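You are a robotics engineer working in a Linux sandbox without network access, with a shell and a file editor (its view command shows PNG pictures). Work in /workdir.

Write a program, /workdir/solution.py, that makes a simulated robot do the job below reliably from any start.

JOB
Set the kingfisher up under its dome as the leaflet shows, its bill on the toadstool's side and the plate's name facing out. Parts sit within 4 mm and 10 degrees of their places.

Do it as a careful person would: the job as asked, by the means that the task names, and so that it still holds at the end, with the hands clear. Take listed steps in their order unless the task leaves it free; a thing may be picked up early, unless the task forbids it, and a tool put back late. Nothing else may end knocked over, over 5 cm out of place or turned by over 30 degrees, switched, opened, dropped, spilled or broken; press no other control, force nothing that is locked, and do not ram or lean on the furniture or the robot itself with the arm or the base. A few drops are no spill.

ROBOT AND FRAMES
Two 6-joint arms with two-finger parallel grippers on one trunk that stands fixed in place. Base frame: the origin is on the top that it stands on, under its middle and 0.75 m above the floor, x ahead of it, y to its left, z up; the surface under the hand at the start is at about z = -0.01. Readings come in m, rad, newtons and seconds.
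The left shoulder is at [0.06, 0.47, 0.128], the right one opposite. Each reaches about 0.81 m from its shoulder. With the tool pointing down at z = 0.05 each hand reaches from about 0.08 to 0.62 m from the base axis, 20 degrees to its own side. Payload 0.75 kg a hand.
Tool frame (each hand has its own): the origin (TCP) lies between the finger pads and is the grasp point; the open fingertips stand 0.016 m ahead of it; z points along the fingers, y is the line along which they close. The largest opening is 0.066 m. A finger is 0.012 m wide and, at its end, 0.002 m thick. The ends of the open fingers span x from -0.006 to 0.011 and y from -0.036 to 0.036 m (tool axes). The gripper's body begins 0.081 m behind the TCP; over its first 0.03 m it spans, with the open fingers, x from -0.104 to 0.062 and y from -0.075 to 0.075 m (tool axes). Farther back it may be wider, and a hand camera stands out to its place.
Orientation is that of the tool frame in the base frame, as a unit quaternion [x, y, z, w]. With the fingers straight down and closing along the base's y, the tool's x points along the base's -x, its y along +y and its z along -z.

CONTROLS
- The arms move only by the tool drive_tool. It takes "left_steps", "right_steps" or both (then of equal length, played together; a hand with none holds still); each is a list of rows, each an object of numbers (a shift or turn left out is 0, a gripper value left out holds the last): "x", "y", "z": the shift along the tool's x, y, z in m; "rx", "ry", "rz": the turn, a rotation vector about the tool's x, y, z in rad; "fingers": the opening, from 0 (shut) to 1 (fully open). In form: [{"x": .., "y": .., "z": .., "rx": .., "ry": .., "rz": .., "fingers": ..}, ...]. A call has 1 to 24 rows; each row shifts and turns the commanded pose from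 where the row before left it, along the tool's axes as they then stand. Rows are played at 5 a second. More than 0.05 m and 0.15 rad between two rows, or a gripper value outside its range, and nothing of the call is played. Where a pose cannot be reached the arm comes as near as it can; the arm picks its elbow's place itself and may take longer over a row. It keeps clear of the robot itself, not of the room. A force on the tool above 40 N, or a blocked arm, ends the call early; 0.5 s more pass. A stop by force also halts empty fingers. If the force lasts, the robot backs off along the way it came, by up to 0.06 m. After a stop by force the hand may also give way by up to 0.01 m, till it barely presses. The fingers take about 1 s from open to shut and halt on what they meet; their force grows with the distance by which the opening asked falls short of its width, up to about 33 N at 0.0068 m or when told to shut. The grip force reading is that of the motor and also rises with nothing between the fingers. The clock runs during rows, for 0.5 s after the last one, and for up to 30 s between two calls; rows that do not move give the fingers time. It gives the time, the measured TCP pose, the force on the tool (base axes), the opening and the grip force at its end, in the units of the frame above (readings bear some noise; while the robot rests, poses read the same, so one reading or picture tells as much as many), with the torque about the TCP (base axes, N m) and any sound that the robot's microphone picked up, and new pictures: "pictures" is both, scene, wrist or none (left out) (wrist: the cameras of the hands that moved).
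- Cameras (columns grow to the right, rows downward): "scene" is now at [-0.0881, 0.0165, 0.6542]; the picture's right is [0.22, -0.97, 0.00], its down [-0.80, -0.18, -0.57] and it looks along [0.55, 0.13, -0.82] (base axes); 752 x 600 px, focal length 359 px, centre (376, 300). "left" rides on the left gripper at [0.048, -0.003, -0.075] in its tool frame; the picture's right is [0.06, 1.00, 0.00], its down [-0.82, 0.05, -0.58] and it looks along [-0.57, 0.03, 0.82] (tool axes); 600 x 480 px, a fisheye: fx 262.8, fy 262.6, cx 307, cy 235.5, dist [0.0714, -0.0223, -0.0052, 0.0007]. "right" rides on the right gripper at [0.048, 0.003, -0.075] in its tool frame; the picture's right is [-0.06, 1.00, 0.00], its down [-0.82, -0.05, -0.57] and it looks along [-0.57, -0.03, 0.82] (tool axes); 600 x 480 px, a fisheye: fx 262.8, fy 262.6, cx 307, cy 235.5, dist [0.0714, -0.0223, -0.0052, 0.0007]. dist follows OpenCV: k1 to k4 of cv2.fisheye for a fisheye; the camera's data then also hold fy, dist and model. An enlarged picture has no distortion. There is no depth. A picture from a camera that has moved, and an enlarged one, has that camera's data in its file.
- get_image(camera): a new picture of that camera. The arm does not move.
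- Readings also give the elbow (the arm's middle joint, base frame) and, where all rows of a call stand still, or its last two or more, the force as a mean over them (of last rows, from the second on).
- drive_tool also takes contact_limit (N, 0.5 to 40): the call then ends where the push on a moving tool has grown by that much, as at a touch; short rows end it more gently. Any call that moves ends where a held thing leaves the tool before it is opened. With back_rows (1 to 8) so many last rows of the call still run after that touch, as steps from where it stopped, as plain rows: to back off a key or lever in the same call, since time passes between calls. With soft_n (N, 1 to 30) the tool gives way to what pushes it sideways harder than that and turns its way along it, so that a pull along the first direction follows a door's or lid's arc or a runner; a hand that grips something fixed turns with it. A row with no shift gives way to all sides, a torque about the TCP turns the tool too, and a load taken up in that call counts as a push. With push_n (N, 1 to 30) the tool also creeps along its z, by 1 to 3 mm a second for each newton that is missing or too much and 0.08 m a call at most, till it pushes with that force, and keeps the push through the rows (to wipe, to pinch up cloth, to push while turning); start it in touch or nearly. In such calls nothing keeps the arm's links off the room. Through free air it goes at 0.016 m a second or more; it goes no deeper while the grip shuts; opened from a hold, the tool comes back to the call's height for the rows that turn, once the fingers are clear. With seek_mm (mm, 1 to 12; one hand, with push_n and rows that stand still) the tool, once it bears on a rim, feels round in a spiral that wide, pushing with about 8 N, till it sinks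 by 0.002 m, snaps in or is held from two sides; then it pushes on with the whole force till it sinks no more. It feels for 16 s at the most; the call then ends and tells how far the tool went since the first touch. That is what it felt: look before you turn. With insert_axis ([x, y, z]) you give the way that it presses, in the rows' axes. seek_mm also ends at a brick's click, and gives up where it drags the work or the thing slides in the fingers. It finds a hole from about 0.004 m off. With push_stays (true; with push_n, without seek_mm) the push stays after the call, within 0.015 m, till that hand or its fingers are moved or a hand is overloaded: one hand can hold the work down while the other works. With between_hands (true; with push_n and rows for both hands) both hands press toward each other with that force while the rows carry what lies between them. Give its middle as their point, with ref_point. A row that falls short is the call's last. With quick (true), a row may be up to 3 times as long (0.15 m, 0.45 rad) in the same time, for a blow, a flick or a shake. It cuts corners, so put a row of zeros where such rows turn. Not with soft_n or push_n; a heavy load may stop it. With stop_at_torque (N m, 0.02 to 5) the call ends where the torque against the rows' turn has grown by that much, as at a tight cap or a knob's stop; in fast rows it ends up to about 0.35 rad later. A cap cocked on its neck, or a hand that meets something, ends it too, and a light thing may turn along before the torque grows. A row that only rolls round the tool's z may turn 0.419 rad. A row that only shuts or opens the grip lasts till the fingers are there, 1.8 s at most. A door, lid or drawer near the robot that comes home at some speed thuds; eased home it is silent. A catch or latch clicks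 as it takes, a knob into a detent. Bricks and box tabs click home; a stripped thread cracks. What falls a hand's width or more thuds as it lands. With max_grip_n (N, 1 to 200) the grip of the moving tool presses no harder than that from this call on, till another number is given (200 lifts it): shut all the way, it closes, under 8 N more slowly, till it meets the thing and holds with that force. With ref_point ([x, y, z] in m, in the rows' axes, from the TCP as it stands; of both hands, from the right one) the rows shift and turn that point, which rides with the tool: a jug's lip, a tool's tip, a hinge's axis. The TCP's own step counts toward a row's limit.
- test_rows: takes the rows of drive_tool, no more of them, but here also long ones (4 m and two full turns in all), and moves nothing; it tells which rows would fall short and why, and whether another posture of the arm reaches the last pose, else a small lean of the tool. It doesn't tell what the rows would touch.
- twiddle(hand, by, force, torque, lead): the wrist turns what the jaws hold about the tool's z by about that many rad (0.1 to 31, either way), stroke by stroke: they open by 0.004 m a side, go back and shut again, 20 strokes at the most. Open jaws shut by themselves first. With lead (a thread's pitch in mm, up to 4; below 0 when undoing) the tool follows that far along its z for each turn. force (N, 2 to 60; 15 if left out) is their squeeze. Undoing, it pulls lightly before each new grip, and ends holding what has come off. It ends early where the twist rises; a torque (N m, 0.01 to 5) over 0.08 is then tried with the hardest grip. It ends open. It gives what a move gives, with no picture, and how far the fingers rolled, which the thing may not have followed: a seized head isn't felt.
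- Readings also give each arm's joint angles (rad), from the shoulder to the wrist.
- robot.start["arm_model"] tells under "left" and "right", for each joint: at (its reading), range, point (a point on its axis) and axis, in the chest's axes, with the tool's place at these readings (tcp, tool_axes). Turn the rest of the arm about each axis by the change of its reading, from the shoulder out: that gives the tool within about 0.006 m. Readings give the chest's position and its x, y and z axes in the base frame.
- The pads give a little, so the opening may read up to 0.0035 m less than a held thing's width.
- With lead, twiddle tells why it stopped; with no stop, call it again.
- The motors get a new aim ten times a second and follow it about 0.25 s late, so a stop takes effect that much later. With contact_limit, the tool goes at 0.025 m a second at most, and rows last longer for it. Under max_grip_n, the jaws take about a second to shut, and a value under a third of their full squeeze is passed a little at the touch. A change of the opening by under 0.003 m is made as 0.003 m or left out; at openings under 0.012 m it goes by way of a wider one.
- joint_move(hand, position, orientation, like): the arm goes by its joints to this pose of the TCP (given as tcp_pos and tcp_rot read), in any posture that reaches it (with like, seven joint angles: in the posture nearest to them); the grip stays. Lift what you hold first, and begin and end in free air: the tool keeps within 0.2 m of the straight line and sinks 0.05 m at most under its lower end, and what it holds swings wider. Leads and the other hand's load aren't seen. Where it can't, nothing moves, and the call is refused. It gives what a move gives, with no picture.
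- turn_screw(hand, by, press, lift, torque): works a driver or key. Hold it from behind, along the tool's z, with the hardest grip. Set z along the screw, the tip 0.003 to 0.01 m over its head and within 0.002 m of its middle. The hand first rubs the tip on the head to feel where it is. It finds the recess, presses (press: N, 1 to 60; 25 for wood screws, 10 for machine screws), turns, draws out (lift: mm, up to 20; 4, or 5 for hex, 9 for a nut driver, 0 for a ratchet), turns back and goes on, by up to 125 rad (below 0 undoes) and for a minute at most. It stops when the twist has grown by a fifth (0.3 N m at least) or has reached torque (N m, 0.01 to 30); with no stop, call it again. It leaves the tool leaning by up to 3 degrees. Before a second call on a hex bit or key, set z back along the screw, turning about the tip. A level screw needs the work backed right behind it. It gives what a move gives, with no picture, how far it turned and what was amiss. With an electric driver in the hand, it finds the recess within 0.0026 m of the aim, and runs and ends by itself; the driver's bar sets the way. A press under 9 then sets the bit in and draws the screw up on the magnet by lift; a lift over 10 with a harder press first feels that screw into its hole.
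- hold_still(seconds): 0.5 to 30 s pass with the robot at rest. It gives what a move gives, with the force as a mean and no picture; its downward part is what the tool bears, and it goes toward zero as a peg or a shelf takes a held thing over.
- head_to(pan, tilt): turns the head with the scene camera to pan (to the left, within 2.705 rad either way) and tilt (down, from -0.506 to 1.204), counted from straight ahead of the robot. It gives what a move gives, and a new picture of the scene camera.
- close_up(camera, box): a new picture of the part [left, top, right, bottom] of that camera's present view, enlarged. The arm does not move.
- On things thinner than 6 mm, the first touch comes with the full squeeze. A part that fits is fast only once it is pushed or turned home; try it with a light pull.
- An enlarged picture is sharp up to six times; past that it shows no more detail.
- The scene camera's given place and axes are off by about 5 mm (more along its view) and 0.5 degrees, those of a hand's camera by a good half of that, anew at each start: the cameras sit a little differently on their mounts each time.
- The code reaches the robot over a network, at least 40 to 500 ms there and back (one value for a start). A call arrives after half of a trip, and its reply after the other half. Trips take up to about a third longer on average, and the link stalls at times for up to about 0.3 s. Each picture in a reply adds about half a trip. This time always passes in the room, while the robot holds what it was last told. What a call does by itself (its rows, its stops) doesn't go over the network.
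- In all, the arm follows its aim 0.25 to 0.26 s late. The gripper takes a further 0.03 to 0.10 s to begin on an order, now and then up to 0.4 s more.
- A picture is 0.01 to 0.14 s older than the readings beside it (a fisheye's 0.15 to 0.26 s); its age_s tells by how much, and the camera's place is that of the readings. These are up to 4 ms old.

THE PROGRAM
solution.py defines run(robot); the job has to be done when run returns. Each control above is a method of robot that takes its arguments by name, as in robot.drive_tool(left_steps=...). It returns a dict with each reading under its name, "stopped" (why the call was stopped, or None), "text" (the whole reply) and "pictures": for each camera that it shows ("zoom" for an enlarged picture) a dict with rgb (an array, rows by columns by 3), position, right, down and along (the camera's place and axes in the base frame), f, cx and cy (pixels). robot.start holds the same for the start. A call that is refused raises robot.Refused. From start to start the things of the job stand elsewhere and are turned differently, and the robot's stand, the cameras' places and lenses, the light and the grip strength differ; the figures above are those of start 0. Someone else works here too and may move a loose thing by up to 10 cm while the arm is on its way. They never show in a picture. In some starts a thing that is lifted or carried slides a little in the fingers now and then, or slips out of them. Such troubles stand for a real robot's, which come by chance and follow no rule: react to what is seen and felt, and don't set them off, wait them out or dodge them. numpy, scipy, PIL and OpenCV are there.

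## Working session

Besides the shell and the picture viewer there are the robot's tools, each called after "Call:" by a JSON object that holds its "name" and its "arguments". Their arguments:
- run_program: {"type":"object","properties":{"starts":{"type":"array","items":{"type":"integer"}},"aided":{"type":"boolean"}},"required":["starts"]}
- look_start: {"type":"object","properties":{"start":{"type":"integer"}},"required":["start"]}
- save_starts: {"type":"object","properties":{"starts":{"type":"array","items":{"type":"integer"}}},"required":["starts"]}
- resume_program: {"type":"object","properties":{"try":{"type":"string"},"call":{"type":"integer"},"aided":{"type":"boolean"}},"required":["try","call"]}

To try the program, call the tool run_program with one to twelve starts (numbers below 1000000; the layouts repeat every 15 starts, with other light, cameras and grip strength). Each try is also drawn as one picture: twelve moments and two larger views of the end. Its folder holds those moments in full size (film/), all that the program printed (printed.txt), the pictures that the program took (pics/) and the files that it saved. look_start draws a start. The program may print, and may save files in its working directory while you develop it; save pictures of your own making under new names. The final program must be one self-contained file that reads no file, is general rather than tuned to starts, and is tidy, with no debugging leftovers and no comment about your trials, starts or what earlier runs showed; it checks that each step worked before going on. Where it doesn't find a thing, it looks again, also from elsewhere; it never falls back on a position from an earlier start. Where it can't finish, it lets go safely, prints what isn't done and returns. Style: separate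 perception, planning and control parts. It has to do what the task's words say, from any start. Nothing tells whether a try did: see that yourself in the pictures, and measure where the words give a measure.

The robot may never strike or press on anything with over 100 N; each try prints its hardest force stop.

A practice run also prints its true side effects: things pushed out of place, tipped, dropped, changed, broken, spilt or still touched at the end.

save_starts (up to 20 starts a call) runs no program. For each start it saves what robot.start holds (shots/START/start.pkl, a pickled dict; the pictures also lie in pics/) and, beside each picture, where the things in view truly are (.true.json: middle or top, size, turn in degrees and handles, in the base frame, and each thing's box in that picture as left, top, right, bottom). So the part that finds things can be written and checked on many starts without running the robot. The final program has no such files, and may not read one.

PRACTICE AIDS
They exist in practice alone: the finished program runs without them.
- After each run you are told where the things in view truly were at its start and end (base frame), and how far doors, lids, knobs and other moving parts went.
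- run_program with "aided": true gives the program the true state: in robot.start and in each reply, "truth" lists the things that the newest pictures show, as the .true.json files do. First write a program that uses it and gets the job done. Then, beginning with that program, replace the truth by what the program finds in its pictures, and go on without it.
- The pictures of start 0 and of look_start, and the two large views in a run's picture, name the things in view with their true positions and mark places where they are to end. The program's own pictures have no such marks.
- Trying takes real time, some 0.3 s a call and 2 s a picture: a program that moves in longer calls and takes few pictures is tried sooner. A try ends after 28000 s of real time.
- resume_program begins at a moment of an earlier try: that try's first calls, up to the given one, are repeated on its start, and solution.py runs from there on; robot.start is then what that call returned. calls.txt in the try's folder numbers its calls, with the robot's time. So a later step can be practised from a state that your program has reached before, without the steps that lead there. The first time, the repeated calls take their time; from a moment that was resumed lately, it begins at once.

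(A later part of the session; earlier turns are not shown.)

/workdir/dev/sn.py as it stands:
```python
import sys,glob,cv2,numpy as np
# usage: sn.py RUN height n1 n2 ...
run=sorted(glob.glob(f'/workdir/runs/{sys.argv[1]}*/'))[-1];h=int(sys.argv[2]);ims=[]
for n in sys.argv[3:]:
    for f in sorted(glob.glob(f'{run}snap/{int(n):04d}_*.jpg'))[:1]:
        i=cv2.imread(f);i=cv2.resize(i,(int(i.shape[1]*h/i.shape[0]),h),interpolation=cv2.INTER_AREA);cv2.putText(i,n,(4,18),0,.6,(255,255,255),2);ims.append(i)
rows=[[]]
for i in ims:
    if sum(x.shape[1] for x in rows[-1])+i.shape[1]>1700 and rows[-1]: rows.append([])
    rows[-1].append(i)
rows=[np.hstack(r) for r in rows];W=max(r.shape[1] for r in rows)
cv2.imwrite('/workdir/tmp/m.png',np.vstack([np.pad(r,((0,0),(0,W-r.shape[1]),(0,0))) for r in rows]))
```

```bash
cd /workdir && W=175 dev/lg 024_start24 218 250 | grep -v REPLY | sed 's/plate sup//'; W=170 dev/lg 024_start29 200 205 | grep sup; W=100 dev/lg 024_start25 1 9 | grep -E "fingers|shows"; python3 dev/sn.py 024_start24 420 $(dev/lg 024_start24 218 250 | grep lower | head -2 | cut -d' ' -f1); cp tmp/m.png tmp/m1.png; python3 dev/sn.py 024_start29 420 204; python3 -c "
import cv2,numpy as np;cv2.imwrite('tmp/m.png',np.hstack([cv2.imread('tmp/m1.png'),cv2.imread('tmp/m.png')]))"
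```

```text
220  [69 76 72 0 75 0 87 75] [0.1 -78.4 3.9 0.2 -0.1 -0.1] held [0.1 0.2 11.7] [4.5 -7.8 -9.2 2 -0.4 0.9] 45.20 [0 -2 3]
220 line 2.50 [0.2 0.2 10.9]
222  [67 74 75 87] [0.2 -77.7 -1.1 0.3 -0.4 -0.4] held [0.1 0.5 11.4] [4.3 -8 -9.3 2.1 -0.4 0.8] 45.20 [1 -2 5]
222 lower 6.41 [0.3 0.8 5.9]
224  [66 74 76 87] [-0.2 -77.5 -1.2 0.8 -1.1 -1.1] held [0.2 0.8 10.9] [4.3 -7.9 -9.3 2.1 -0.4 0.9] 45.20 [-1 2 9]
224 lower 3.50 [-0 1.1 5.8]
227  [68 75 72 0 76 0 87 73] [1.2 -77.5 6.7 -0.4 -0.5 -0.2] held [0.1 0.3 11.6] [4.3 -7.8 -9.3 2 -0.4 0.9] 45.20 [-0 2 -7]
230  [69 76 72 0 75 0 87 70] [0.5 -78.3 4.8 0.1 -0.7 -0.2] held [0 0.3 11.6] [4.2 -8.1 -9.2 2 -0.5 0.8] 45.20 [4 -9 -1]
230 line 2.50 [0.6 0.2 11.8]
232  [66 73 76 87] [2.1 -78.5 0.1 0.2 -1.4 -0.5] held [0.1 0.6 11.2] [4.3 -8.2 -9 2 -0.4 0.8] 45.20 [0 -2 5]
232 lower 7.31 [2.3 0 7.1]
234  [66 73 75 85] [2.1 -78.4 -0 0.3 -1.3 -0.6] held [0.1 0.6 11.2] [4.2 -8.2 -8.9 2.1 -0.5 0.8] 45.20 [-1 2 7]
234 lower 3.50 [2.3 0.1 7]
237  [74 76 72 0 72 0 87 73] [3.9 -77.8 9.7 -0 -1.2 -0.4] held [0 0.4 11.5] [4.1 -8.2 -9.4 2.1 -0.4 0.8] 45.20 [1 1 -6]
240  [68 76 74 0 76 0 87 76] [-0.7 -77.9 4.3 0 -1 -0.5] held [0.1 0.2 11.6] [4.2 -8.1 -9.2 2 -0.5 1] 45.20 [4 -9 -2]
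240 line 2.50 [-0.5 0.6 11.3]
242  [67 72 76 86] [0.5 -77.6 -1.1 -0 -1.2 -0.5] held [0.1 0.4 11.5] [4.2 -8 -9.4 2.1 -0.5 0.8] 45.20 [0 -0 5]
242 lower 6.82 [0.7 0.9 5.9]
244  [66 72 76 87] [-0.2 -77.4 -1.3 0.3 -1.5 -1.1] held [0.2 0.7 11] [4.2 -7.9 -9.3 2.1 -0.5 1] 45.20 [-1 4 9]
244 lower 3.50 [0.1 1.1 5.7]
247  [73 77 75 0 75 0 88 70] [1.8 -76.6 7 0.3 -1.3 -0.4] held [0.1 0.5 11.3] [4.2 -8.2 -9.5 2.1 -0.5 0.8] 45.20 [0 2 -5]
204 plate sup [56 37] [75 0.2 2.2 -3.6 -0.5 0.2] held [22.9 8.5 160] [-22.4 -18 -3.2 -3 1 1.4] 65.40 [5 -4 1]
2 fingers [(0.86), (0.78)] [48.5 0.4 -73.7]
7 shows dome None 0.84 [285.3 -82.3 -10.5 -0.1 -0.4 -0]
```

View /workdir/tmp/m.png

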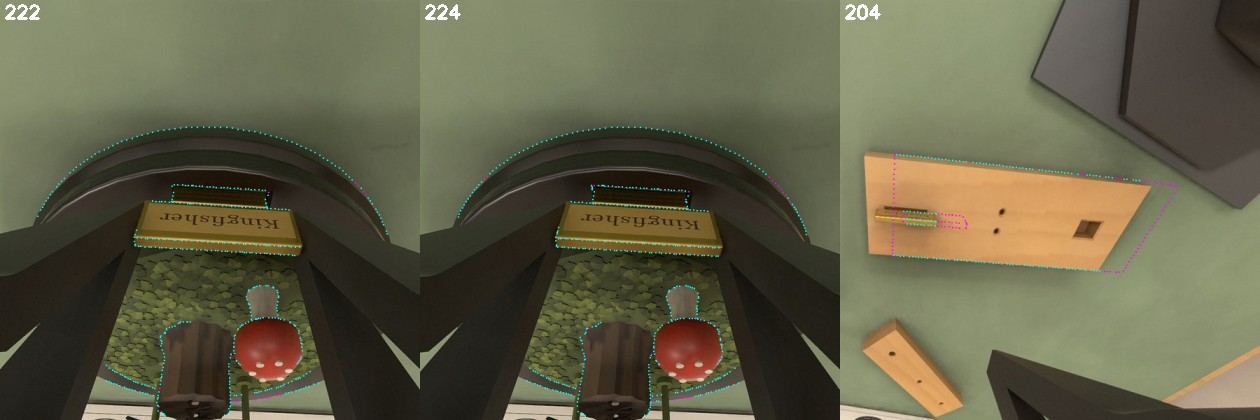

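```bash
cd /workdir && wc -l src/* && cat src/70_job*
```

```text
   92 src/10_geom.py
  151 src/20_shapes.py
  144 src/25_models.py
  240 src/30_track.py
  172 src/35_search.py
  113 src/40_eyes.py
  208 src/45_bench.py
   64 src/50_chain.py
  252 src/55_plan.py
  114 src/60_arm.py
  286 src/70_job.py
 1836 total
# ----------------------------------------------------------------------------
# Control: doing the steps
# ----------------------------------------------------------------------------

HEAD_TURNS = ((0.3, 0.1), (-0.3, 0.1), (0, -0.15), (0, 0))


def rest_pose(hand):
    """Beside the work, where the hand hides nothing from the scene camera."""
    return grasp((320, 540 * np.sign(hand.kinematics.shoulder[1]), 250), 0, -15)


class Fitter:
    """Takes each part from where it stands and sets it in its place."""

    def __init__(self, robot):
        self.bench = Bench(robot)
        self.planner = Planner(self.bench)
        self.arms = {hand: Arm(robot, hand) for hand in self.bench.hands}
        self.mishaps = (Failure, robot.Refused)
        self.hand = self.bench.hands[0]
        self.slidable = list(self.bench.blocks)

    @property
    def arm(self):
        return self.arms[self.hand]

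    @property
    def load(self):
        return next((part for part in [self.bench.dome] + self.bench.parts if part.held), None)

    def begin(self):
        self._ready_hand()
        self._survey()

    def mount(self, step):
        """Do one step; after a mishap, look at everything afresh and go on from there."""
        trouble = None
        for _ in range(8):
            try:
                if trouble:
                    self._regroup(step)
                if not step.is_done():
                    if not step.part.held:
                        self._pick(step)
                    self._place(step)
                log("RESULT", step.part.name, step.is_done(), d6(inverse(step.host.pose @ step.seat) @ step.part.pose))  # DEV
                if step.is_done():
                    return
                raise Failure(f"the {step.part.name} does not stay in its place")
            except self.mishaps as mishap:
                log("FAILURE", mishap)  # DEV
                trouble = mishap
        raise trouble

    def put_back(self, step):
        """Give up a held part: into the hole that it came from, or else onto the table."""
        part = step.part
        host, home = next(iter(part.homes.items()))
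        if host is not None:
            with contextlib.suppress(*self.mishaps):
                self._place(Step(part, host, home, step.peg, step.grip))
        if part.held:
            pose = self.planner.resting_pose(self.hand, part)
            self._travel(raised(pose, 0.04))
            with contextlib.suppress(*self.mishaps):
                self.arm.move(pose, 3 * MM, free=False)
            part.ride_on(None)
            self.arm.open(step.grip.opening(20))

    def stand_back(self):
        """Draw the hand out of the work and take it out of the scene camera's view."""
        rest = rest_pose(self.hand)
        if self.load is not None:
            rest = nudged(self.hand.pose, rest[:3, 3] - self.hand.pose[:3, 3], -UP * self.hand.joints[0])
        elif self.hand.pose[2, 3] < 0.24:
            self.arm.move(backed(self.hand.pose, 30 * MM), free=False)
        self._travel(rest)
        self.arm.jump(self.arm.command)

    def _regroup(self, step):
        if step.part.held:
            self.arm.grip(step.grip.force)
            if not self._holds(step):
                step.part.ride_on(None)
        self.stand_back()
        if self.load is None:
            self.hand.local = IDENTITY
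        self._survey(step.part)

    def _survey(self, doubted=None):
        """Survey the table; where that fails, park the idle hand, turn the head and look again."""
        for turn in HEAD_TURNS:
            with contextlib.suppress(Failure):
                return self.bench.survey(doubted)
            log("NOTE survey failed")  # DEV
            for hand, arm in self.arms.items():
                if hand is not self.hand:
                    arm.jump(rest_pose(hand))
            self.bench.scene.turn(*turn)
        return self.bench.survey(doubted)

    def _ready_hand(self):
        for shift in (0, 0.06, 0.12):
            self.arm.jump(nudged(rest_pose(self.hand), (shift, 0, 0)))
            if self.hand.calibrate():
                return
        raise Failure(f"the {self.hand.name} hand's camera does not show the fingers")

    def _travel(self, goal, opening=None):
        widest = max(self.hand.opening, opening or 0)
        self.arm.follow(self.planner.route(self.hand, goal, widest, self.load), 0.03 if self.load is None else 0.02)
        if opening is not None:
            self.arm.open(opening)

    def _holds(self, step):
        return self.hand.opening > 0.5 * step.grip.width * MM

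    def _check_hold(self, step):
        if not self._holds(step):
            raise Failure(f"the {step.part.name} has slipped from the fingers")

    def _choose_grip(self, step, spare, worst=np.inf):
        """The best hand and hold that the robot's care for its own body allows, if there is one."""
        for cost, hand, hold in self.planner.grips(step)[:30]:
            pose = step.part.pose @ hold
            poses = [raised(pose, 0.16), backed(pose, HOVER), backed(pose, HOVER / 2), pose, raised(pose, 0.03),
                     raised(pose, 0.08)]
            if cost < worst and self.arms[hand].can_pass(poses, spare):
                log("grip", step.part.name.replace(" ", "_"), hand.name, spare / MM, cost, hand.posture_for(pose) / DEG, "tilt", np.arctan2(-hold[2, 0], -hold[2, 2]) / DEG)  # DEV
                return hand, hold
        return None

    def _make_room(self, part):
        """Slide the block of a part that stands too close to the arm's own foot."""
        step = self.planner.making_room(part, self.hand)
        choice = self._choose_grip(step, 12 * MM)
        if choice is not None:
            self._take(step, *choice)
            self.slidable.remove(step.part)
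            self.arm.move(step.seat @ inverse(step.part.pose) @ self.hand.pose, 3 * MM, free=False)
            step.part.pose = step.seat
            self.arm.open(FULL_OPENING)
            self.stand_back()
            self._survey()

    def _take(self, step, hand, hold):
        """Bring the fingers round a part under the eye of the hand's camera, and shut them."""
        part, grip, host = step.part, step.grip, step.part.rides_on or step.part
        if hand is not self.hand:
            self.stand_back()
            self.hand = hand
            self._ready_hand()
        self._travel(backed(part.pose @ hold, HOVER), grip.opening(20))
        self.bench.look(hand, part, host, search=True)
        self.arm.move(backed(part.pose @ hold, HOVER - 10 * MM), 15 * MM)
        self.arm.move(backed(part.pose @ hold, 28 * MM))
        self.bench.look(hand, part, host)
        self.arm.settle(backed(part.pose @ hold, 22 * MM), PAD, 1.5 * MM)
        for _ in range(3):
            self.arm.settle(part.pose @ hold, PAD, 0.8 * MM)
            self.bench.look(hand, part, host)
            miss = length(apply(hand.pose, PAD) - apply(part.pose @ hold, PAD))
            if miss < 1.5 * MM:
                break
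        if miss > 4 * MM:
            raise Failure(f"the fingers do not get round the {part.name}")
        self.arm.grip(grip.force)
        if abs(hand.opening / MM - grip.width) > 4:
            self.arm.open(grip.opening(20))
            raise Failure(f"the fingers missed the {part.name}")

    def _pick(self, step):
        part, host = step.part, step.part.rides_on or step.part
        self.arm.open(step.grip.opening(20))
        choice = self._choose_grip(step, 12 * MM, worst=0.5)
        if choice is None and host in self.slidable:
            self._make_room(part)
            self.arm.open(step.grip.opening(20))
        choice = choice or self._choose_grip(step, 12 * MM) or self._choose_grip(step, 0)
        if choice is None:
            raise Failure(f"there is no way to take the {part.name}")
        self._take(step, *choice)
        self._draw_out(step, host)

    def _draw_out(self, step, host):
        """Lift the gripped part till it is seen to be clear of its hole, and step clear of its neighbours."""
        part, hand, clear = step.part, self.hand, step.part.pose[2, 3] + step.peg + 6 * MM
        part.ride_on(hand)
        for _ in range(4):
            self.arm.move(raised(hand.pose, clear - part.pose[2, 3]), 3 * MM, free=False)
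            self._check_hold(step)
            if host is not part:
                self.bench.look(hand, part, host)
            if clear - part.pose[2, 3] < 3.5 * MM:
                break
        aside = self.planner.sidestep(hand, part)
        if aside is not None:
            self.arm.move(aside)

    def _place(self, step):
        part, hand = step.part, self.hand
        seat = part.homes[step.host] = self.planner.choose_seat(hand, step)
        self._travel(self._aim(step, seat, step.peg + 25 * MM, 0))
        self._watch(step, search=True)
        for _ in range(6):
            self._line_up(step, seat)
            if self._lower(step, seat):
                break
            self.arm.move(raised(hand.pose, 8 * MM), 3 * MM, free=False)
            self._watch(step, both=True)
        else:
            raise Failure(f"the {part.name} does not go in")
        part.ride_on(step.host)
        self.arm.open(step.grip.opening(step.grip.play))
        self.arm.move(backed(hand.pose, 45 * MM))
        self.bench.look(hand, part, step.host)

    def _watch(self, step, search=False, both=False):
        self._check_hold(step)
        self.bench.look(self.hand, step.part, step.host, search, both)

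    def _tip_over(self, step, seat):
        """Where the part's tip is, from where it would be with the part at home."""
        tip = UP * step.part.shape.corners[:, 2].min()
        return apply(inverse(step.host.pose @ seat) @ step.part.pose, tip) - tip

    def _aim(self, step, seat, height, slack):
        """The hand's pose with the part at a height over its seat; a lean within `slack` is left alone."""
        part, goal = step.part, step.host.pose @ seat @ pose_of(UP * height)
        if length(difference(goal, part.pose)[3:]) > slack:
            return goal @ inverse(part.local)
        tip = UP * part.shape.corners[:, 2].min()
        return nudged(self.hand.pose, apply(goal, tip) - apply(part.pose, tip))

    def _line_up(self, step, seat):
        """Come down by stages till the part's tip hovers just over the middle of its hole."""
        for _ in range(9):
            clear = self._tip_over(step, seat)[2] - step.peg
            clear = 2.5 * MM if clear < 16 * MM else max(10 * MM, clear - 60 * MM)
            close = clear < 10 * MM
            tip = apply(step.part.local, UP * step.part.shape.corners[:, 2].min())
            self.arm.settle(self._aim(step, seat, step.peg + clear, 2 * DEG * close), tip,
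                            0.65 * MM if close else 1.5 * MM)
            self._watch(step, both=close)
            miss = self._tip_over(step, seat)
            log("  line", clear / MM, miss / MM)  # DEV
            if close and length(miss[:2]) < 0.9 * MM:
                return

    def _lower(self, step, seat):
        """Ease the part down; tell whether it went in."""
        height = self._tip_over(step, seat)[2]
        way = height - step.peg + 4.5 * MM
        while height > 1 * MM:
            self.arm.move(nudged(self.hand.pose, -way * step.host.pose[:3, 2]), 2 * MM, free=False)
            self._watch(step)
            miss = self._tip_over(step, seat)
            log("  lower", way / MM, miss / MM)  # DEV
            if miss[2] > step.peg - 1 * MM or length(miss[:2]) > 4.5 * MM:
                return False
            if miss[2] > height - 0.8 * MM:
                return miss[2] < 0.5 * step.peg
            height = miss[2]
            way = 3.5 * MM if height > step.peg - 3.5 * MM else min(height + 1 * MM, 8 * MM)
        return True


def run(robot):
    fitter = Fitter(robot)
    steps = leaflet_steps(fitter.bench)
    try:
        fitter.begin()
        for step in steps:
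            fitter.mount(step)
    except fitter.mishaps as mishap:
        print("Stopped:", mishap)
    try:
        for step in steps:
            if step.part.held:
                fitter.put_back(step)
        fitter.stand_back()
    except fitter.mishaps as mishap:
        print("The hand could not be drawn clear:", mishap)
    missing = [step.part.name for step in steps if not step.is_done()]
    print("Not mounted: " + ", ".join(missing) if missing else "The kingfisher stands under its dome.")
```

```bash
cd /workdir && cat src/60_arm*
```

```text
# ----------------------------------------------------------------------------
# Control: moving a soft arm exactly
# ----------------------------------------------------------------------------

def rows_between(poses):
    """The rows of drive_tool that lead from each pose to the next."""
    return [dict(zip(("x", "y", "z", "rx", "ry", "rz"), difference(inverse(before) @ after, IDENTITY).tolist()))
            for before, after in zip(poses, poses[1:])]


class Arm:
    """Drives one hand. Each joint's command leads it by what its friction and load take."""

    def __init__(self, robot, hand):
        self.robot, self.hand, self.kinematics = robot, hand, hand.kinematics
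        self.command = hand.reading.pose
        self.trim = np.zeros((2, 6))

    def can_pass(self, poses, spare):
        """Whether the robot lets the hand through these true poses, with room to spare toward its pedestal."""
        foot = self.kinematics.shoulder * (1, 1, 0.3)
        postures = [self.hand.posture_for(nudged(pose, spare * unit(foot - backed(pose, 0.08)[:3, 3])))
                    for pose in poses]
        path = [*np.linspace(self.hand.joints, postures[0], 10)[1:], *postures[1:]]
        rows = rows_between([self.command] + [self.kinematics.tool(posture) for posture in path])
        return "short" not in self.robot.test_rows(**{self.hand.name + "_steps": rows})["text"]

    def jump(self, pose):
        """Go to a pose in free air by the joints, after which the command is known exactly."""
        reply = self.robot.joint_move(hand=self.hand.name, position=pose[:3, 3].tolist(), like=self.hand.angles,
                                      orientation=Rotation.from_matrix(pose[:3, :3]).as_quat().tolist())
        self.command = pose
        self._note(reply)

    def follow(self, postures, stride):
        """Go through postures, joint by joint."""
        path = [self.hand.joints]
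        for posture in postures:
            path += self.kinematics.between(path[-1], posture, stride)
        self.trim -= 0.5 * self.trim.mean(0)
        self._play([posture + self._friction(posture)[0] + self.trim.mean(0) for posture in path[1:]], rests=2)

    def move(self, pose, stride=6 * MM, free=True):
        """Go straight to a true pose of the hand."""
        self._lead_through(self.hand.line_to(pose, stride), free)

    def settle(self, pose, point, within):
        """Move, then correct with the big joints till a point of the tool frame is where it should be."""
        self.move(pose)
        for _ in range(6):
            miss = apply(pose, point) - apply(self.hand.pose, point)
            log("    settle", miss / MM, difference(self.hand.pose, pose)[3:] / DEG, level=2)  # DEV
            if length(miss * (1, 1, 0.5)) < within:
                break
            slopes = self.kinematics.slopes(self.hand.joints, apply(self.hand.local, point))
            change = np.r_[np.linalg.lstsq(slopes[:, :3], miss, rcond=0.05)[0], 0, 0, 0]
            self._lead_through([self.hand.joints + change], True)

    def open(self, opening):
        self._play([], opening, rests=4)

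    def grip(self, force):
        self._play([], 0.0, rests=7, max_grip_n=force)

    def _friction(self, joints):
        """The middle and the half width (rad) of the band in which a command moves no joint."""
        reach = (self.kinematics.upper * np.sin(joints[1])
                 + self.kinematics.fore * np.sin(joints[1] + joints[2]))
        return (np.array([0, 5 - 66 * reach, -10, 0, 0, 0]) / 1000,
                np.array([2.4, 6 + 33 * reach, 7, 2, 3.5, 2]) / 1000)

    def _lead_through(self, postures, free):
        """Command each joint that has to move just past its band; in free air, learn from where it stops."""
        if min(map(self.kinematics.ease, postures)) < -0.03:
            raise Failure("the place is out of reach")
        at, way, commands = self.hand.joints, np.zeros(6), []
        lead = self.kinematics.joints(self.command) - at - self._friction(at)[0]
        lead += np.clip(self.trim.mean(0) - lead, -0.0015, 0.0015)
        for posture in postures:
            middle, half = self._friction(posture)
            moves = abs(posture - at) > 0.001
            way = np.where(moves, np.sign(posture - at), way)
            lead = np.where(moves, way * half + np.where(way > 0, *self.trim), lead)
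            at = np.where(moves, posture, at)
            commands.append(at + middle + lead)
        self._play(commands)
        log("    move", (at - self.hand.joints) * 1000, way, self.trim.ravel() * 1000, level=2)  # DEV
        if free:
            gains = abs(way) * (0.55 + 0.1 * np.outer((1, -1), way))
            self.trim = np.clip(self.trim + gains * (at - self.hand.joints), -0.03, 0.03)

    def _play(self, commands, opening=None, rests=1, **options):
        """Send commanded postures as rows, then let the arm come to rest."""
        path = [self.kinematics.joints(self.command)]
        for posture in commands:
            path += self.kinematics.between(path[-1], posture, 0.04)
        poses = [self.command] + [self.kinematics.tool(posture) for posture in path[1:]]
        poses += poses[-1:] * rests
        rows = rows_between(poses)
        if opening is not None:
            rows[0]["fingers"] = float(min(opening / FULL_OPENING, 1))
        for first in range(0, len(rows), 24):
            reply = self.robot.drive_tool(**{self.hand.name + "_steps": rows[first:first + 24]}, **options)
            self.command = poses[min(first + 24, len(rows))]
            self._note(reply)

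    def _note(self, reply):
        self.hand.note(reply)
        self.hand.force = np.array(reply[self.hand.name + "_contact_force"])  # DEV
        if reply["stopped"] or "out of reach" in reply["text"]:
            self.command = self.hand.reading.pose
            raise Failure("the arm was stopped: " + (reply["stopped"] or "out of reach"))
```

```bash
cd /workdir && cat src/45_bench* src/40_eyes*
```

```text
# ----------------------------------------------------------------------------
# Perception: everything on the table
# ----------------------------------------------------------------------------

SEEN = 0.42
PART_FOUND = 0.5
DOME_SEEN = 0.6
KNOB_FIRST = [(1, dict(x=span(24, 0.8), y=span(24, 0.8), z=span(12, 4))),
              (None, dict(z=span(4.5, 1.5), rx=span(8, 0.4), ry=span(8, 0.4)))]


class Part(Body):
    """A thing to be mounted. It rides in a hand, or stands at one of its `homes`.

    These are its poses by host; the host None is the table.
    """

    def __init__(self, name, shape):
        super().__init__(name, shape)
        self.homes = {}
        self.last_support = 1.0

    @property
    def held(self):
        return isinstance(self.rides_on, Hand)

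    def stand_on(self, host, home):
        self.rides_on, self.local, self.homes[host], self.last_support = host, home, home, 1.0
        return self

    def belief(self):
        if self.held:
            return Belief(self, 1.5, 3, pose_of(self.shape.centre))
        if self.shape.clear:
            return Belief(self, 2.5, 2 if self.rides_on else 0.5, expected=self.homes[self.rides_on])
        return Belief(self, (0.06, 0.06, 2), (3, 3, 1), pose_of(-UP * 3 * MM), self.homes[self.rides_on])


class Bench:
    """Keeps the poses of all things, in the frame in which the scene camera sees them."""

    def __init__(self, robot):
        self.scene = Camera(robot, "scene")
        self.hands = [Hand(robot, side) for side in ("left", "right")]
        self.level = -10 * MM
        self.trunk = [Body("mast", mast_shape(self.scene.pose[:3, 3]))]
        self.trunk += [Body("pedestal", pedestal_shape(), pose_of(hand.kinematics.shoulder * (1, 1, 0)))
                       for hand in self.hands]
        self.plinth = Body("plinth", plinth_shape())
        self.blocks = [Part("groundwork block", block_shape(85, 25)), Part("bird block", block_shape(105, 30))]
        self.leaflet = Body("leaflet", leaflet_shape())
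        self.dome = Part("dome", dome_shape())

        def stocked(name, shape, block, x, lean=0):
            return Part(name, shape).stand_on(self.blocks[block], pose_of((x * MM, 0, 0), (0, lean * DEG, 0)))

        self.bulrushes = [stocked("bulrush", bulrush_shape(), 0, x) for x in (-60, 0)]
        self.toadstool = stocked("toadstool", toadstool_shape(), 0, 60)
        self.stump = stocked("stump", stump_shape(), 1, -75)
        self.bird = stocked("bird", bird_shape(), 1, -0.5, lean=-4)
        self.plate = stocked("plate", plate_shape(), 1, 75)
        self.parts = [self.stump, *self.bulrushes, self.toadstool, self.bird, self.plate]

    def things(self):
        return [self.plinth, *self.blocks, self.leaflet, self.dome, *self.parts]

    def robot_bodies(self):
        return [body for hand in self.hands for body in hand.bodies()]

    def riders(self, host):
        return [part for part in self.parts if host in part.chain()[1:]]

    def survey(self, doubted=None):
        """Find everything afresh with the scene camera; a `doubted` part may have got anywhere."""
        whole = self.scene.whole_view()
        found = TopView(whole, self.level + 25 * MM).matches(plinth_pattern, 0.095, [yaw_of(self.plinth.pose)], 2)
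        self._find_host(whole, self.plinth, [raised(pose, 5 * MM) for pose in found], np.arange(360))
        self.level = self.plinth.pose[2, 3] + self.plinth.shape.corners[:, 2].min()
        top, taken = TopView(whole, self.level + 12 * MM), self.plinth
        for block in self.blocks:
            pattern = block_pattern(*block.shape.corners.max(0)[:2] / MM)
            found = top.matches(pattern, 0.14, np.arange(0, 180, 5) * DEG, 4)
            poses = [raised(pose, 12 * MM) for pose in found if length((pose - taken.pose)[:2, 3]) > 0.05]
            self._find_host(whole, block, [block.pose] + poses, np.array([0, 180]))
            taken = block
        found = TopView(whole, self.level).matches(leaflet_pattern, 0.27, np.arange(0, 360, 4) * DEG, 3)
        best_fit([whole], [self.leaflet], self.robot_bodies(), self.leaflet, found,
                 within((15, 15, 2), (0.3, 0.3, 4)), (12, 6, 3))
        log("leaflet", d6(self.leaflet.pose))  # DEV
        for part in [self.dome] + self.parts:
            if part.rides_on is None or (part is doubted and not part.held):
                self._find_part(whole, part)
        snap("whole", [whole], fit([whole], self.things(), self.robot_bodies(), [], (3,)), self.things() + self.robot_bodies())  # DEV

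    def _find_host(self, whole, host, poses, yaws):
        """Fit the plinth or a block, and the parts that stand in it."""
        riders, others = self.riders(host), self.robot_bodies()
        best_fit([whole], [host], others, host, poses, within((10, 10, 0.1), (0.01, 0.01, 5)), (10, 6, 3))
        corners = apply(host.pose, host.shape.corners)
        tallest = max([0] + [apply(rider.pose, rider.shape.corners)[:, 2].max() - host.pose[2, 3] for rider in riders])
        view = self.scene.view_of(np.vstack([corners, corners + UP * tallest * 0.8]))
        belief = Belief(host, (10, 10, 10 if host is self.plinth else 2), (0.5, 0.5, 3))
        fit([view], [host], others, [belief], (24, 12, 6, 3))
        best_fit([view], [host] + riders, others, host, search_yaws(view, host, riders, yaws) + [host.pose],
                 within(1, (0.1, 0.1, 4)), (16, 8, 4))
        fit([view], [host], riders + others, [Belief(host, 2, (0.3, 0.3, 1))], (4, 3))
        traces = fit([view], [host] + riders, others, [rider.belief() for rider in riders], (8, 4, 3))
        log(host.name, d6(host.pose), [(b.name, round(float(support(traces, b)), 2)) for b in [host] + riders])  # DEV
        snap(host.name, [view], traces, [host] + riders + others)  # DEV
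        if support(traces, host) < SEEN:
            raise Failure(f"the {host.name} is not to be seen")

    def _find_part(self, whole, part):
        """Find a part where it is believed to be, else in another of its homes, else anywhere on the table."""
        believed = part.rides_on, part.local
        homes = sorted(part.homes.items(), key=lambda home: home[0] is not part.rides_on)
        if any(self._shows(part.stand_on(*home)) for home in homes):
            return
        if part is self.dome:
            poses = search_dome(whole, part, self.level, self.things() + self.robot_bodies())
            if any(self._shows(part.stand_on(None, pose)) for pose in poses):
                return
        part.rides_on, part.local = believed
        if part.rides_on is None:
            raise Failure(f"the {part.name} is not to be seen")

    def _shows(self, part):
        view = self.scene.view_of(apply(part.pose, part.shape.corners), 15)
        part.last_support = self._refit_part([view], part, self.things() + self.robot_bodies())
        log("shows", part.name, part.rides_on and part.rides_on.name, part.last_support, d6(part.pose))  # DEV
        snap(part.name, [view], fit([view], [part], self.things() + self.robot_bodies(), [], (3,)), self.things() + self.robot_bodies())  # DEV
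        return part.last_support > (DOME_SEEN if part is self.dome else PART_FOUND)

    def look(self, hand, part, host, search=False, both=False):
        """Refit the hand against the host, and the part, in a new picture from the hand's camera.

        With `search` the hand may be far from where it is believed to be; with `both` the
        scene camera helps. A loose part is its own host.
        """
        ground, others = host.chain()[-1], self.things() + self.robot_bodies()
        marks = [ground] + [mark for mark in (self.stump, self.toadstool) if mark.rides_on is ground and mark is not part]
        before = [(body, body.local) for body in (hand, part, *marks)]
        around = apply(ground.pose, ground.shape.skin)
        around = around[length((around - part.pose[:3, 3])[:, :2]) < (0.25 if search else 0.08)]
        corners = apply(part.pose, part.shape.corners)
        views = [hand.camera.view_of(np.vstack([corners, around]), 30 if search else 8)]
        if both or (part in (self.bird, self.dome) and (part.held or ground is self.plinth)):
            views.append(self.scene.view_of(np.vstack([corners, apply(ground.pose, ground.shape.corners)])))
            fit(views[1:], [ground], others, [Belief(ground, (2, 2, 0.05), (0.03, 0.03, 0.5))], (8, 4, 3))
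        if part is self.dome and part.held:
            self._refit_hand(views[1], hand, [part], others, search)
        else:
            self._refit_hand(views[0], hand, [part] if part is self.dome else marks, others, search)
        beliefs = [Belief(hand, 3, 1)] + [mark.belief() for mark in marks[1:]]
        if part is not host:
            self._refit_part(views, part, others)
            beliefs.append(part.belief())
            marks = marks + [part]
        traces = fit(views, marks, others, beliefs, (6, 4, 3))
        part.last_support = support(traces, part)
        log(part.name, "sup", np.array([support(traces, x, v) * 100 for x in marks for v in views]).astype(int), d6(inverse(host.pose) @ part.pose), "held", d6(inverse(part.pose) @ hand.pose @ pose_of(PAD))[:3], d6(hand.local), round(hand.opening / MM, 1), hand.force.round())  # DEV
        snap(part.name, views, traces, others)  # DEV
        seen = support([trace for trace in traces if trace.body in marks])
        log("seen", seen, level=2)  # DEV
        moved = seen < (DOME_SEEN if ground is self.dome else SEEN) or hand.is_far_off()
        telling = views[-1:] if part is self.dome else views
        if moved or max(support(traces, part, view) for view in telling) < SEEN:
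            for body, local in before:
                body.local = local
            part.last_support = 1.0
            raise Failure(f"the {(ground if moved else part).name} is not where it was")

    def _refit_hand(self, view, hand, marks, others, search):
        """Correct the hand's pose by things that a view shows; the first is the one to search for."""
        mark = marks[0]
        start, enough = hand.pose, 0.75 if mark is self.dome else 0.55
        if not search and best_fit([view], marks, others, hand, [start], within(4, 1.5), (14, 7, 4)) > enough:
            return
        hand.pose, frame = start, view.camera.pose.copy()
        if mark is self.dome and view.camera is hand.camera:
            frame[:3, 3], stages = apply(mark.pose, UP * KNOB * MM), KNOB_FIRST
        else:
            frame[:3, 3] = mark.pose[:3, 3]
            stages = [(None, dict(x=span(30, 1.5), y=span(30, 1.5), z=span(8, 8), rz=span(5, 2.5)))]
        poses = [start] + search_near(view, mark, others, hand, frame, stages)
        best_fit([view], marks, others, hand, poses, within(6, 2), (20, 10, 5, 3))

    def _refit_part(self, views, part, others):
        """Fit a part and return its support; if that has fallen, it may have slid, and is searched for."""
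        start = part.pose
        found = best_fit(views, [part], others, part, [start], Part.belief, (6, 4, 3))
        if found > part.last_support - 0.05:
            return found
        if part.held and part is self.dome:
            ranges = dict(x=span(10, 2), z=span(10, 2), rx=span(2.25, 0.75), ry=span(9, 0.5))
        elif part.held:
            ranges = dict(x=span(10, 1), y=span(1, 1), z=span(14, 2), ry=span(21, 1.5))
        elif part is self.dome:
            ranges = dict(x=span(25, 0.7), y=span(25, 0.7))
        else:
            ranges = dict(z=span(10, 1), rx=span(9, 1), ry=span(9, 1))
        poses, part.pose = [start, part.pose], start
        frame = part.rides_on.pose @ pose_of(PAD) if part.held else start
        for view in views:
            poses += search_near(view, part, others, part, frame, [(None, ranges)])
        return best_fit(views, [part], others, part, poses, Part.belief, (6, 4, 3), toll=0.012)


# ----------------------------------------------------------------------------
# Perception: the cameras, and where the hand truly is
# ----------------------------------------------------------------------------

FULL_OPENING = 66 * MM
PAD = np.array([2.5, 0, 9]) * MM


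def camera_pose(picture):
    axes = np.c_[picture["right"], picture["down"], picture["along"]]
    return pose_of(picture["position"], Rotation.from_matrix(axes).as_rotvec())


class Camera(Body):
    """One of the robot's cameras. Its colours are balanced on the table's green."""

    def __init__(self, robot, name, rides_on=None):
        self.robot, self.lens = robot, robot.start["pictures"][name]
        super().__init__(name, None, camera_pose(self.lens))
        self.ride_on(rides_on)
        self.size = np.array(self.lens["rgb"].shape[1::-1])
        rgb = cv2.blur(np.asarray(self.lens["rgb"], np.float32), (5, 5)).reshape(-1, 3)
        tone = tones(rgb)
        green = (tone[:, 0] > 3.9) & (abs(tone[:, 1] + 0.08) < 0.1) & (abs(tone[:, 2] + 0.32) < 0.13)
        self.gains = TABLE_RGB / np.median(rgb[green], axis=0) if green.sum() > 2000 else 1.0

    def pixels(self, points):
        """Where points lie in the camera's whole picture."""
        lens, local = self.lens, apply(inverse(self.pose), points)
        angle = np.minimum(np.arctan2(length(local[:, :2]), local[:, 2]), 1.0)
        if lens.get("model") == "fisheye":
            radius = angle * np.polyval([*lens["dist"][::-1], 1], angle ** 2)
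        else:
            radius = np.tan(angle)
        return unit(local[:, :2]) * lens["f"] * radius[:, None] + (lens["cx"], lens["cy"])

    def view_of(self, points, border=8):
        """A new, enlarged picture of the region round the points."""
        pixels = self.pixels(points)
        low = np.clip(pixels.min(0) - border, 0, self.size - 40)
        high = np.clip(pixels.max(0) + border, low + 40, self.size)
        reply = self.robot.close_up(camera=self.name, box=[int(v) for v in (*low, *high)])
        return View(reply["pictures"]["zoom"], self, self.gains)

    def whole_view(self):
        return View(self.robot.get_image(camera=self.name)["pictures"][self.name], self, self.gains)

    def turn(self, pan, tilt):
        """Turn the head by these angles from the way it looked at first."""
        pan, tilt = np.add(self.robot.start["head pan, tilt"], (pan, tilt)).tolist()
        self.pose = camera_pose(self.robot.head_to(pan=pan, tilt=min(tilt, 1.2))["pictures"][self.name])


class Hand(Body):
    """A gripper and its arm. Its pose is the true one: the motors' reading, corrected by sight."""

    def __init__(self, robot, side):
        self.reading = Body("reading", None)
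        super().__init__(side, hand_shape(), np.eye(4), self.reading)
        self.kinematics = Kinematics(robot.start["arm_model"][side], robot.start["chest position"])
        self.fingers = [Body("finger", finger_shape(sign), np.eye(4), self) for sign in (1, -1)]
        self.links = [Body("upper arm", link_shape(25, (0, 330)), np.eye(4)),
                      Body("forearm", link_shape(32, (-30, 325)), np.eye(4))]
        self.angles, self.joints, self.opening = [], np.zeros(6), 0.0
        self.leeway = 22 * MM
        self.note(robot.start)
        self.camera = Camera(robot, side, self)

    def note(self, readings):
        self.angles = list(readings[self.name + "_joint angles"])
        self.joints = self.kinematics.joints_read(self.angles, readings[self.name + "_tcp_pos"])
        self.reading.pose = self.kinematics.tool(self.joints)
        self.opening = readings[self.name + "_opening"]
        for finger, sign in zip(self.fingers, (1, -1)):
            finger.local = pose_of((0, sign * self.opening / 2, 0))
        for link, pose in zip(self.links, self.kinematics.links(self.joints)):
            link.pose = pose

    def bodies(self):
        return [self] + self.fingers + self.links

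    def posture_for(self, pose):
        """The joint readings at which the hand truly has this pose."""
        return self.kinematics.joints(pose @ inverse(self.local))

    def pose_at(self, posture):
        return self.kinematics.tool(posture) @ self.local

    def is_far_off(self):
        """Whether sight corrects the reading so much that a thing was rather moved; each doubt widens the leeway."""
        far = length(self.local[:3, 3]) > self.leeway
        self.leeway += 5 * MM * far
        return far

    def line_to(self, pose, stride):
        """Postures along the straight way to a true pose."""
        start, way = self.pose, difference(pose, self.pose)
        shares = np.linspace(0, 1, int(extent(way) / stride) + 3)[1:]
        return [self.posture_for(nudged(start, way[:3] * share, way[3:] * share)) for share in shares]

    def calibrate(self):
        """Find how the camera sits on its mount from where it sees the fingers; tell whether it saw them."""
        mount = self.camera.local
        view = self.camera.view_of(apply(self.pose, np.array([(0, -45, 25), (0, 45, 25), (0, 0, -30)]) * MM))
        traces = fit([view], self.fingers, [], [Belief(self.camera, 3, 0.2)], (40, 20, 10, 5, 3))
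        seen = min(support(traces, finger) for finger in self.fingers) > 0.45
        if not seen:
            self.camera.local = mount
        log("fingers", [round(support(traces, f), 2) for f in self.fingers], self.camera.local[:3, 3] / MM)  # DEV
        snap("fingers", [view], traces)  # DEV
        return seen
```

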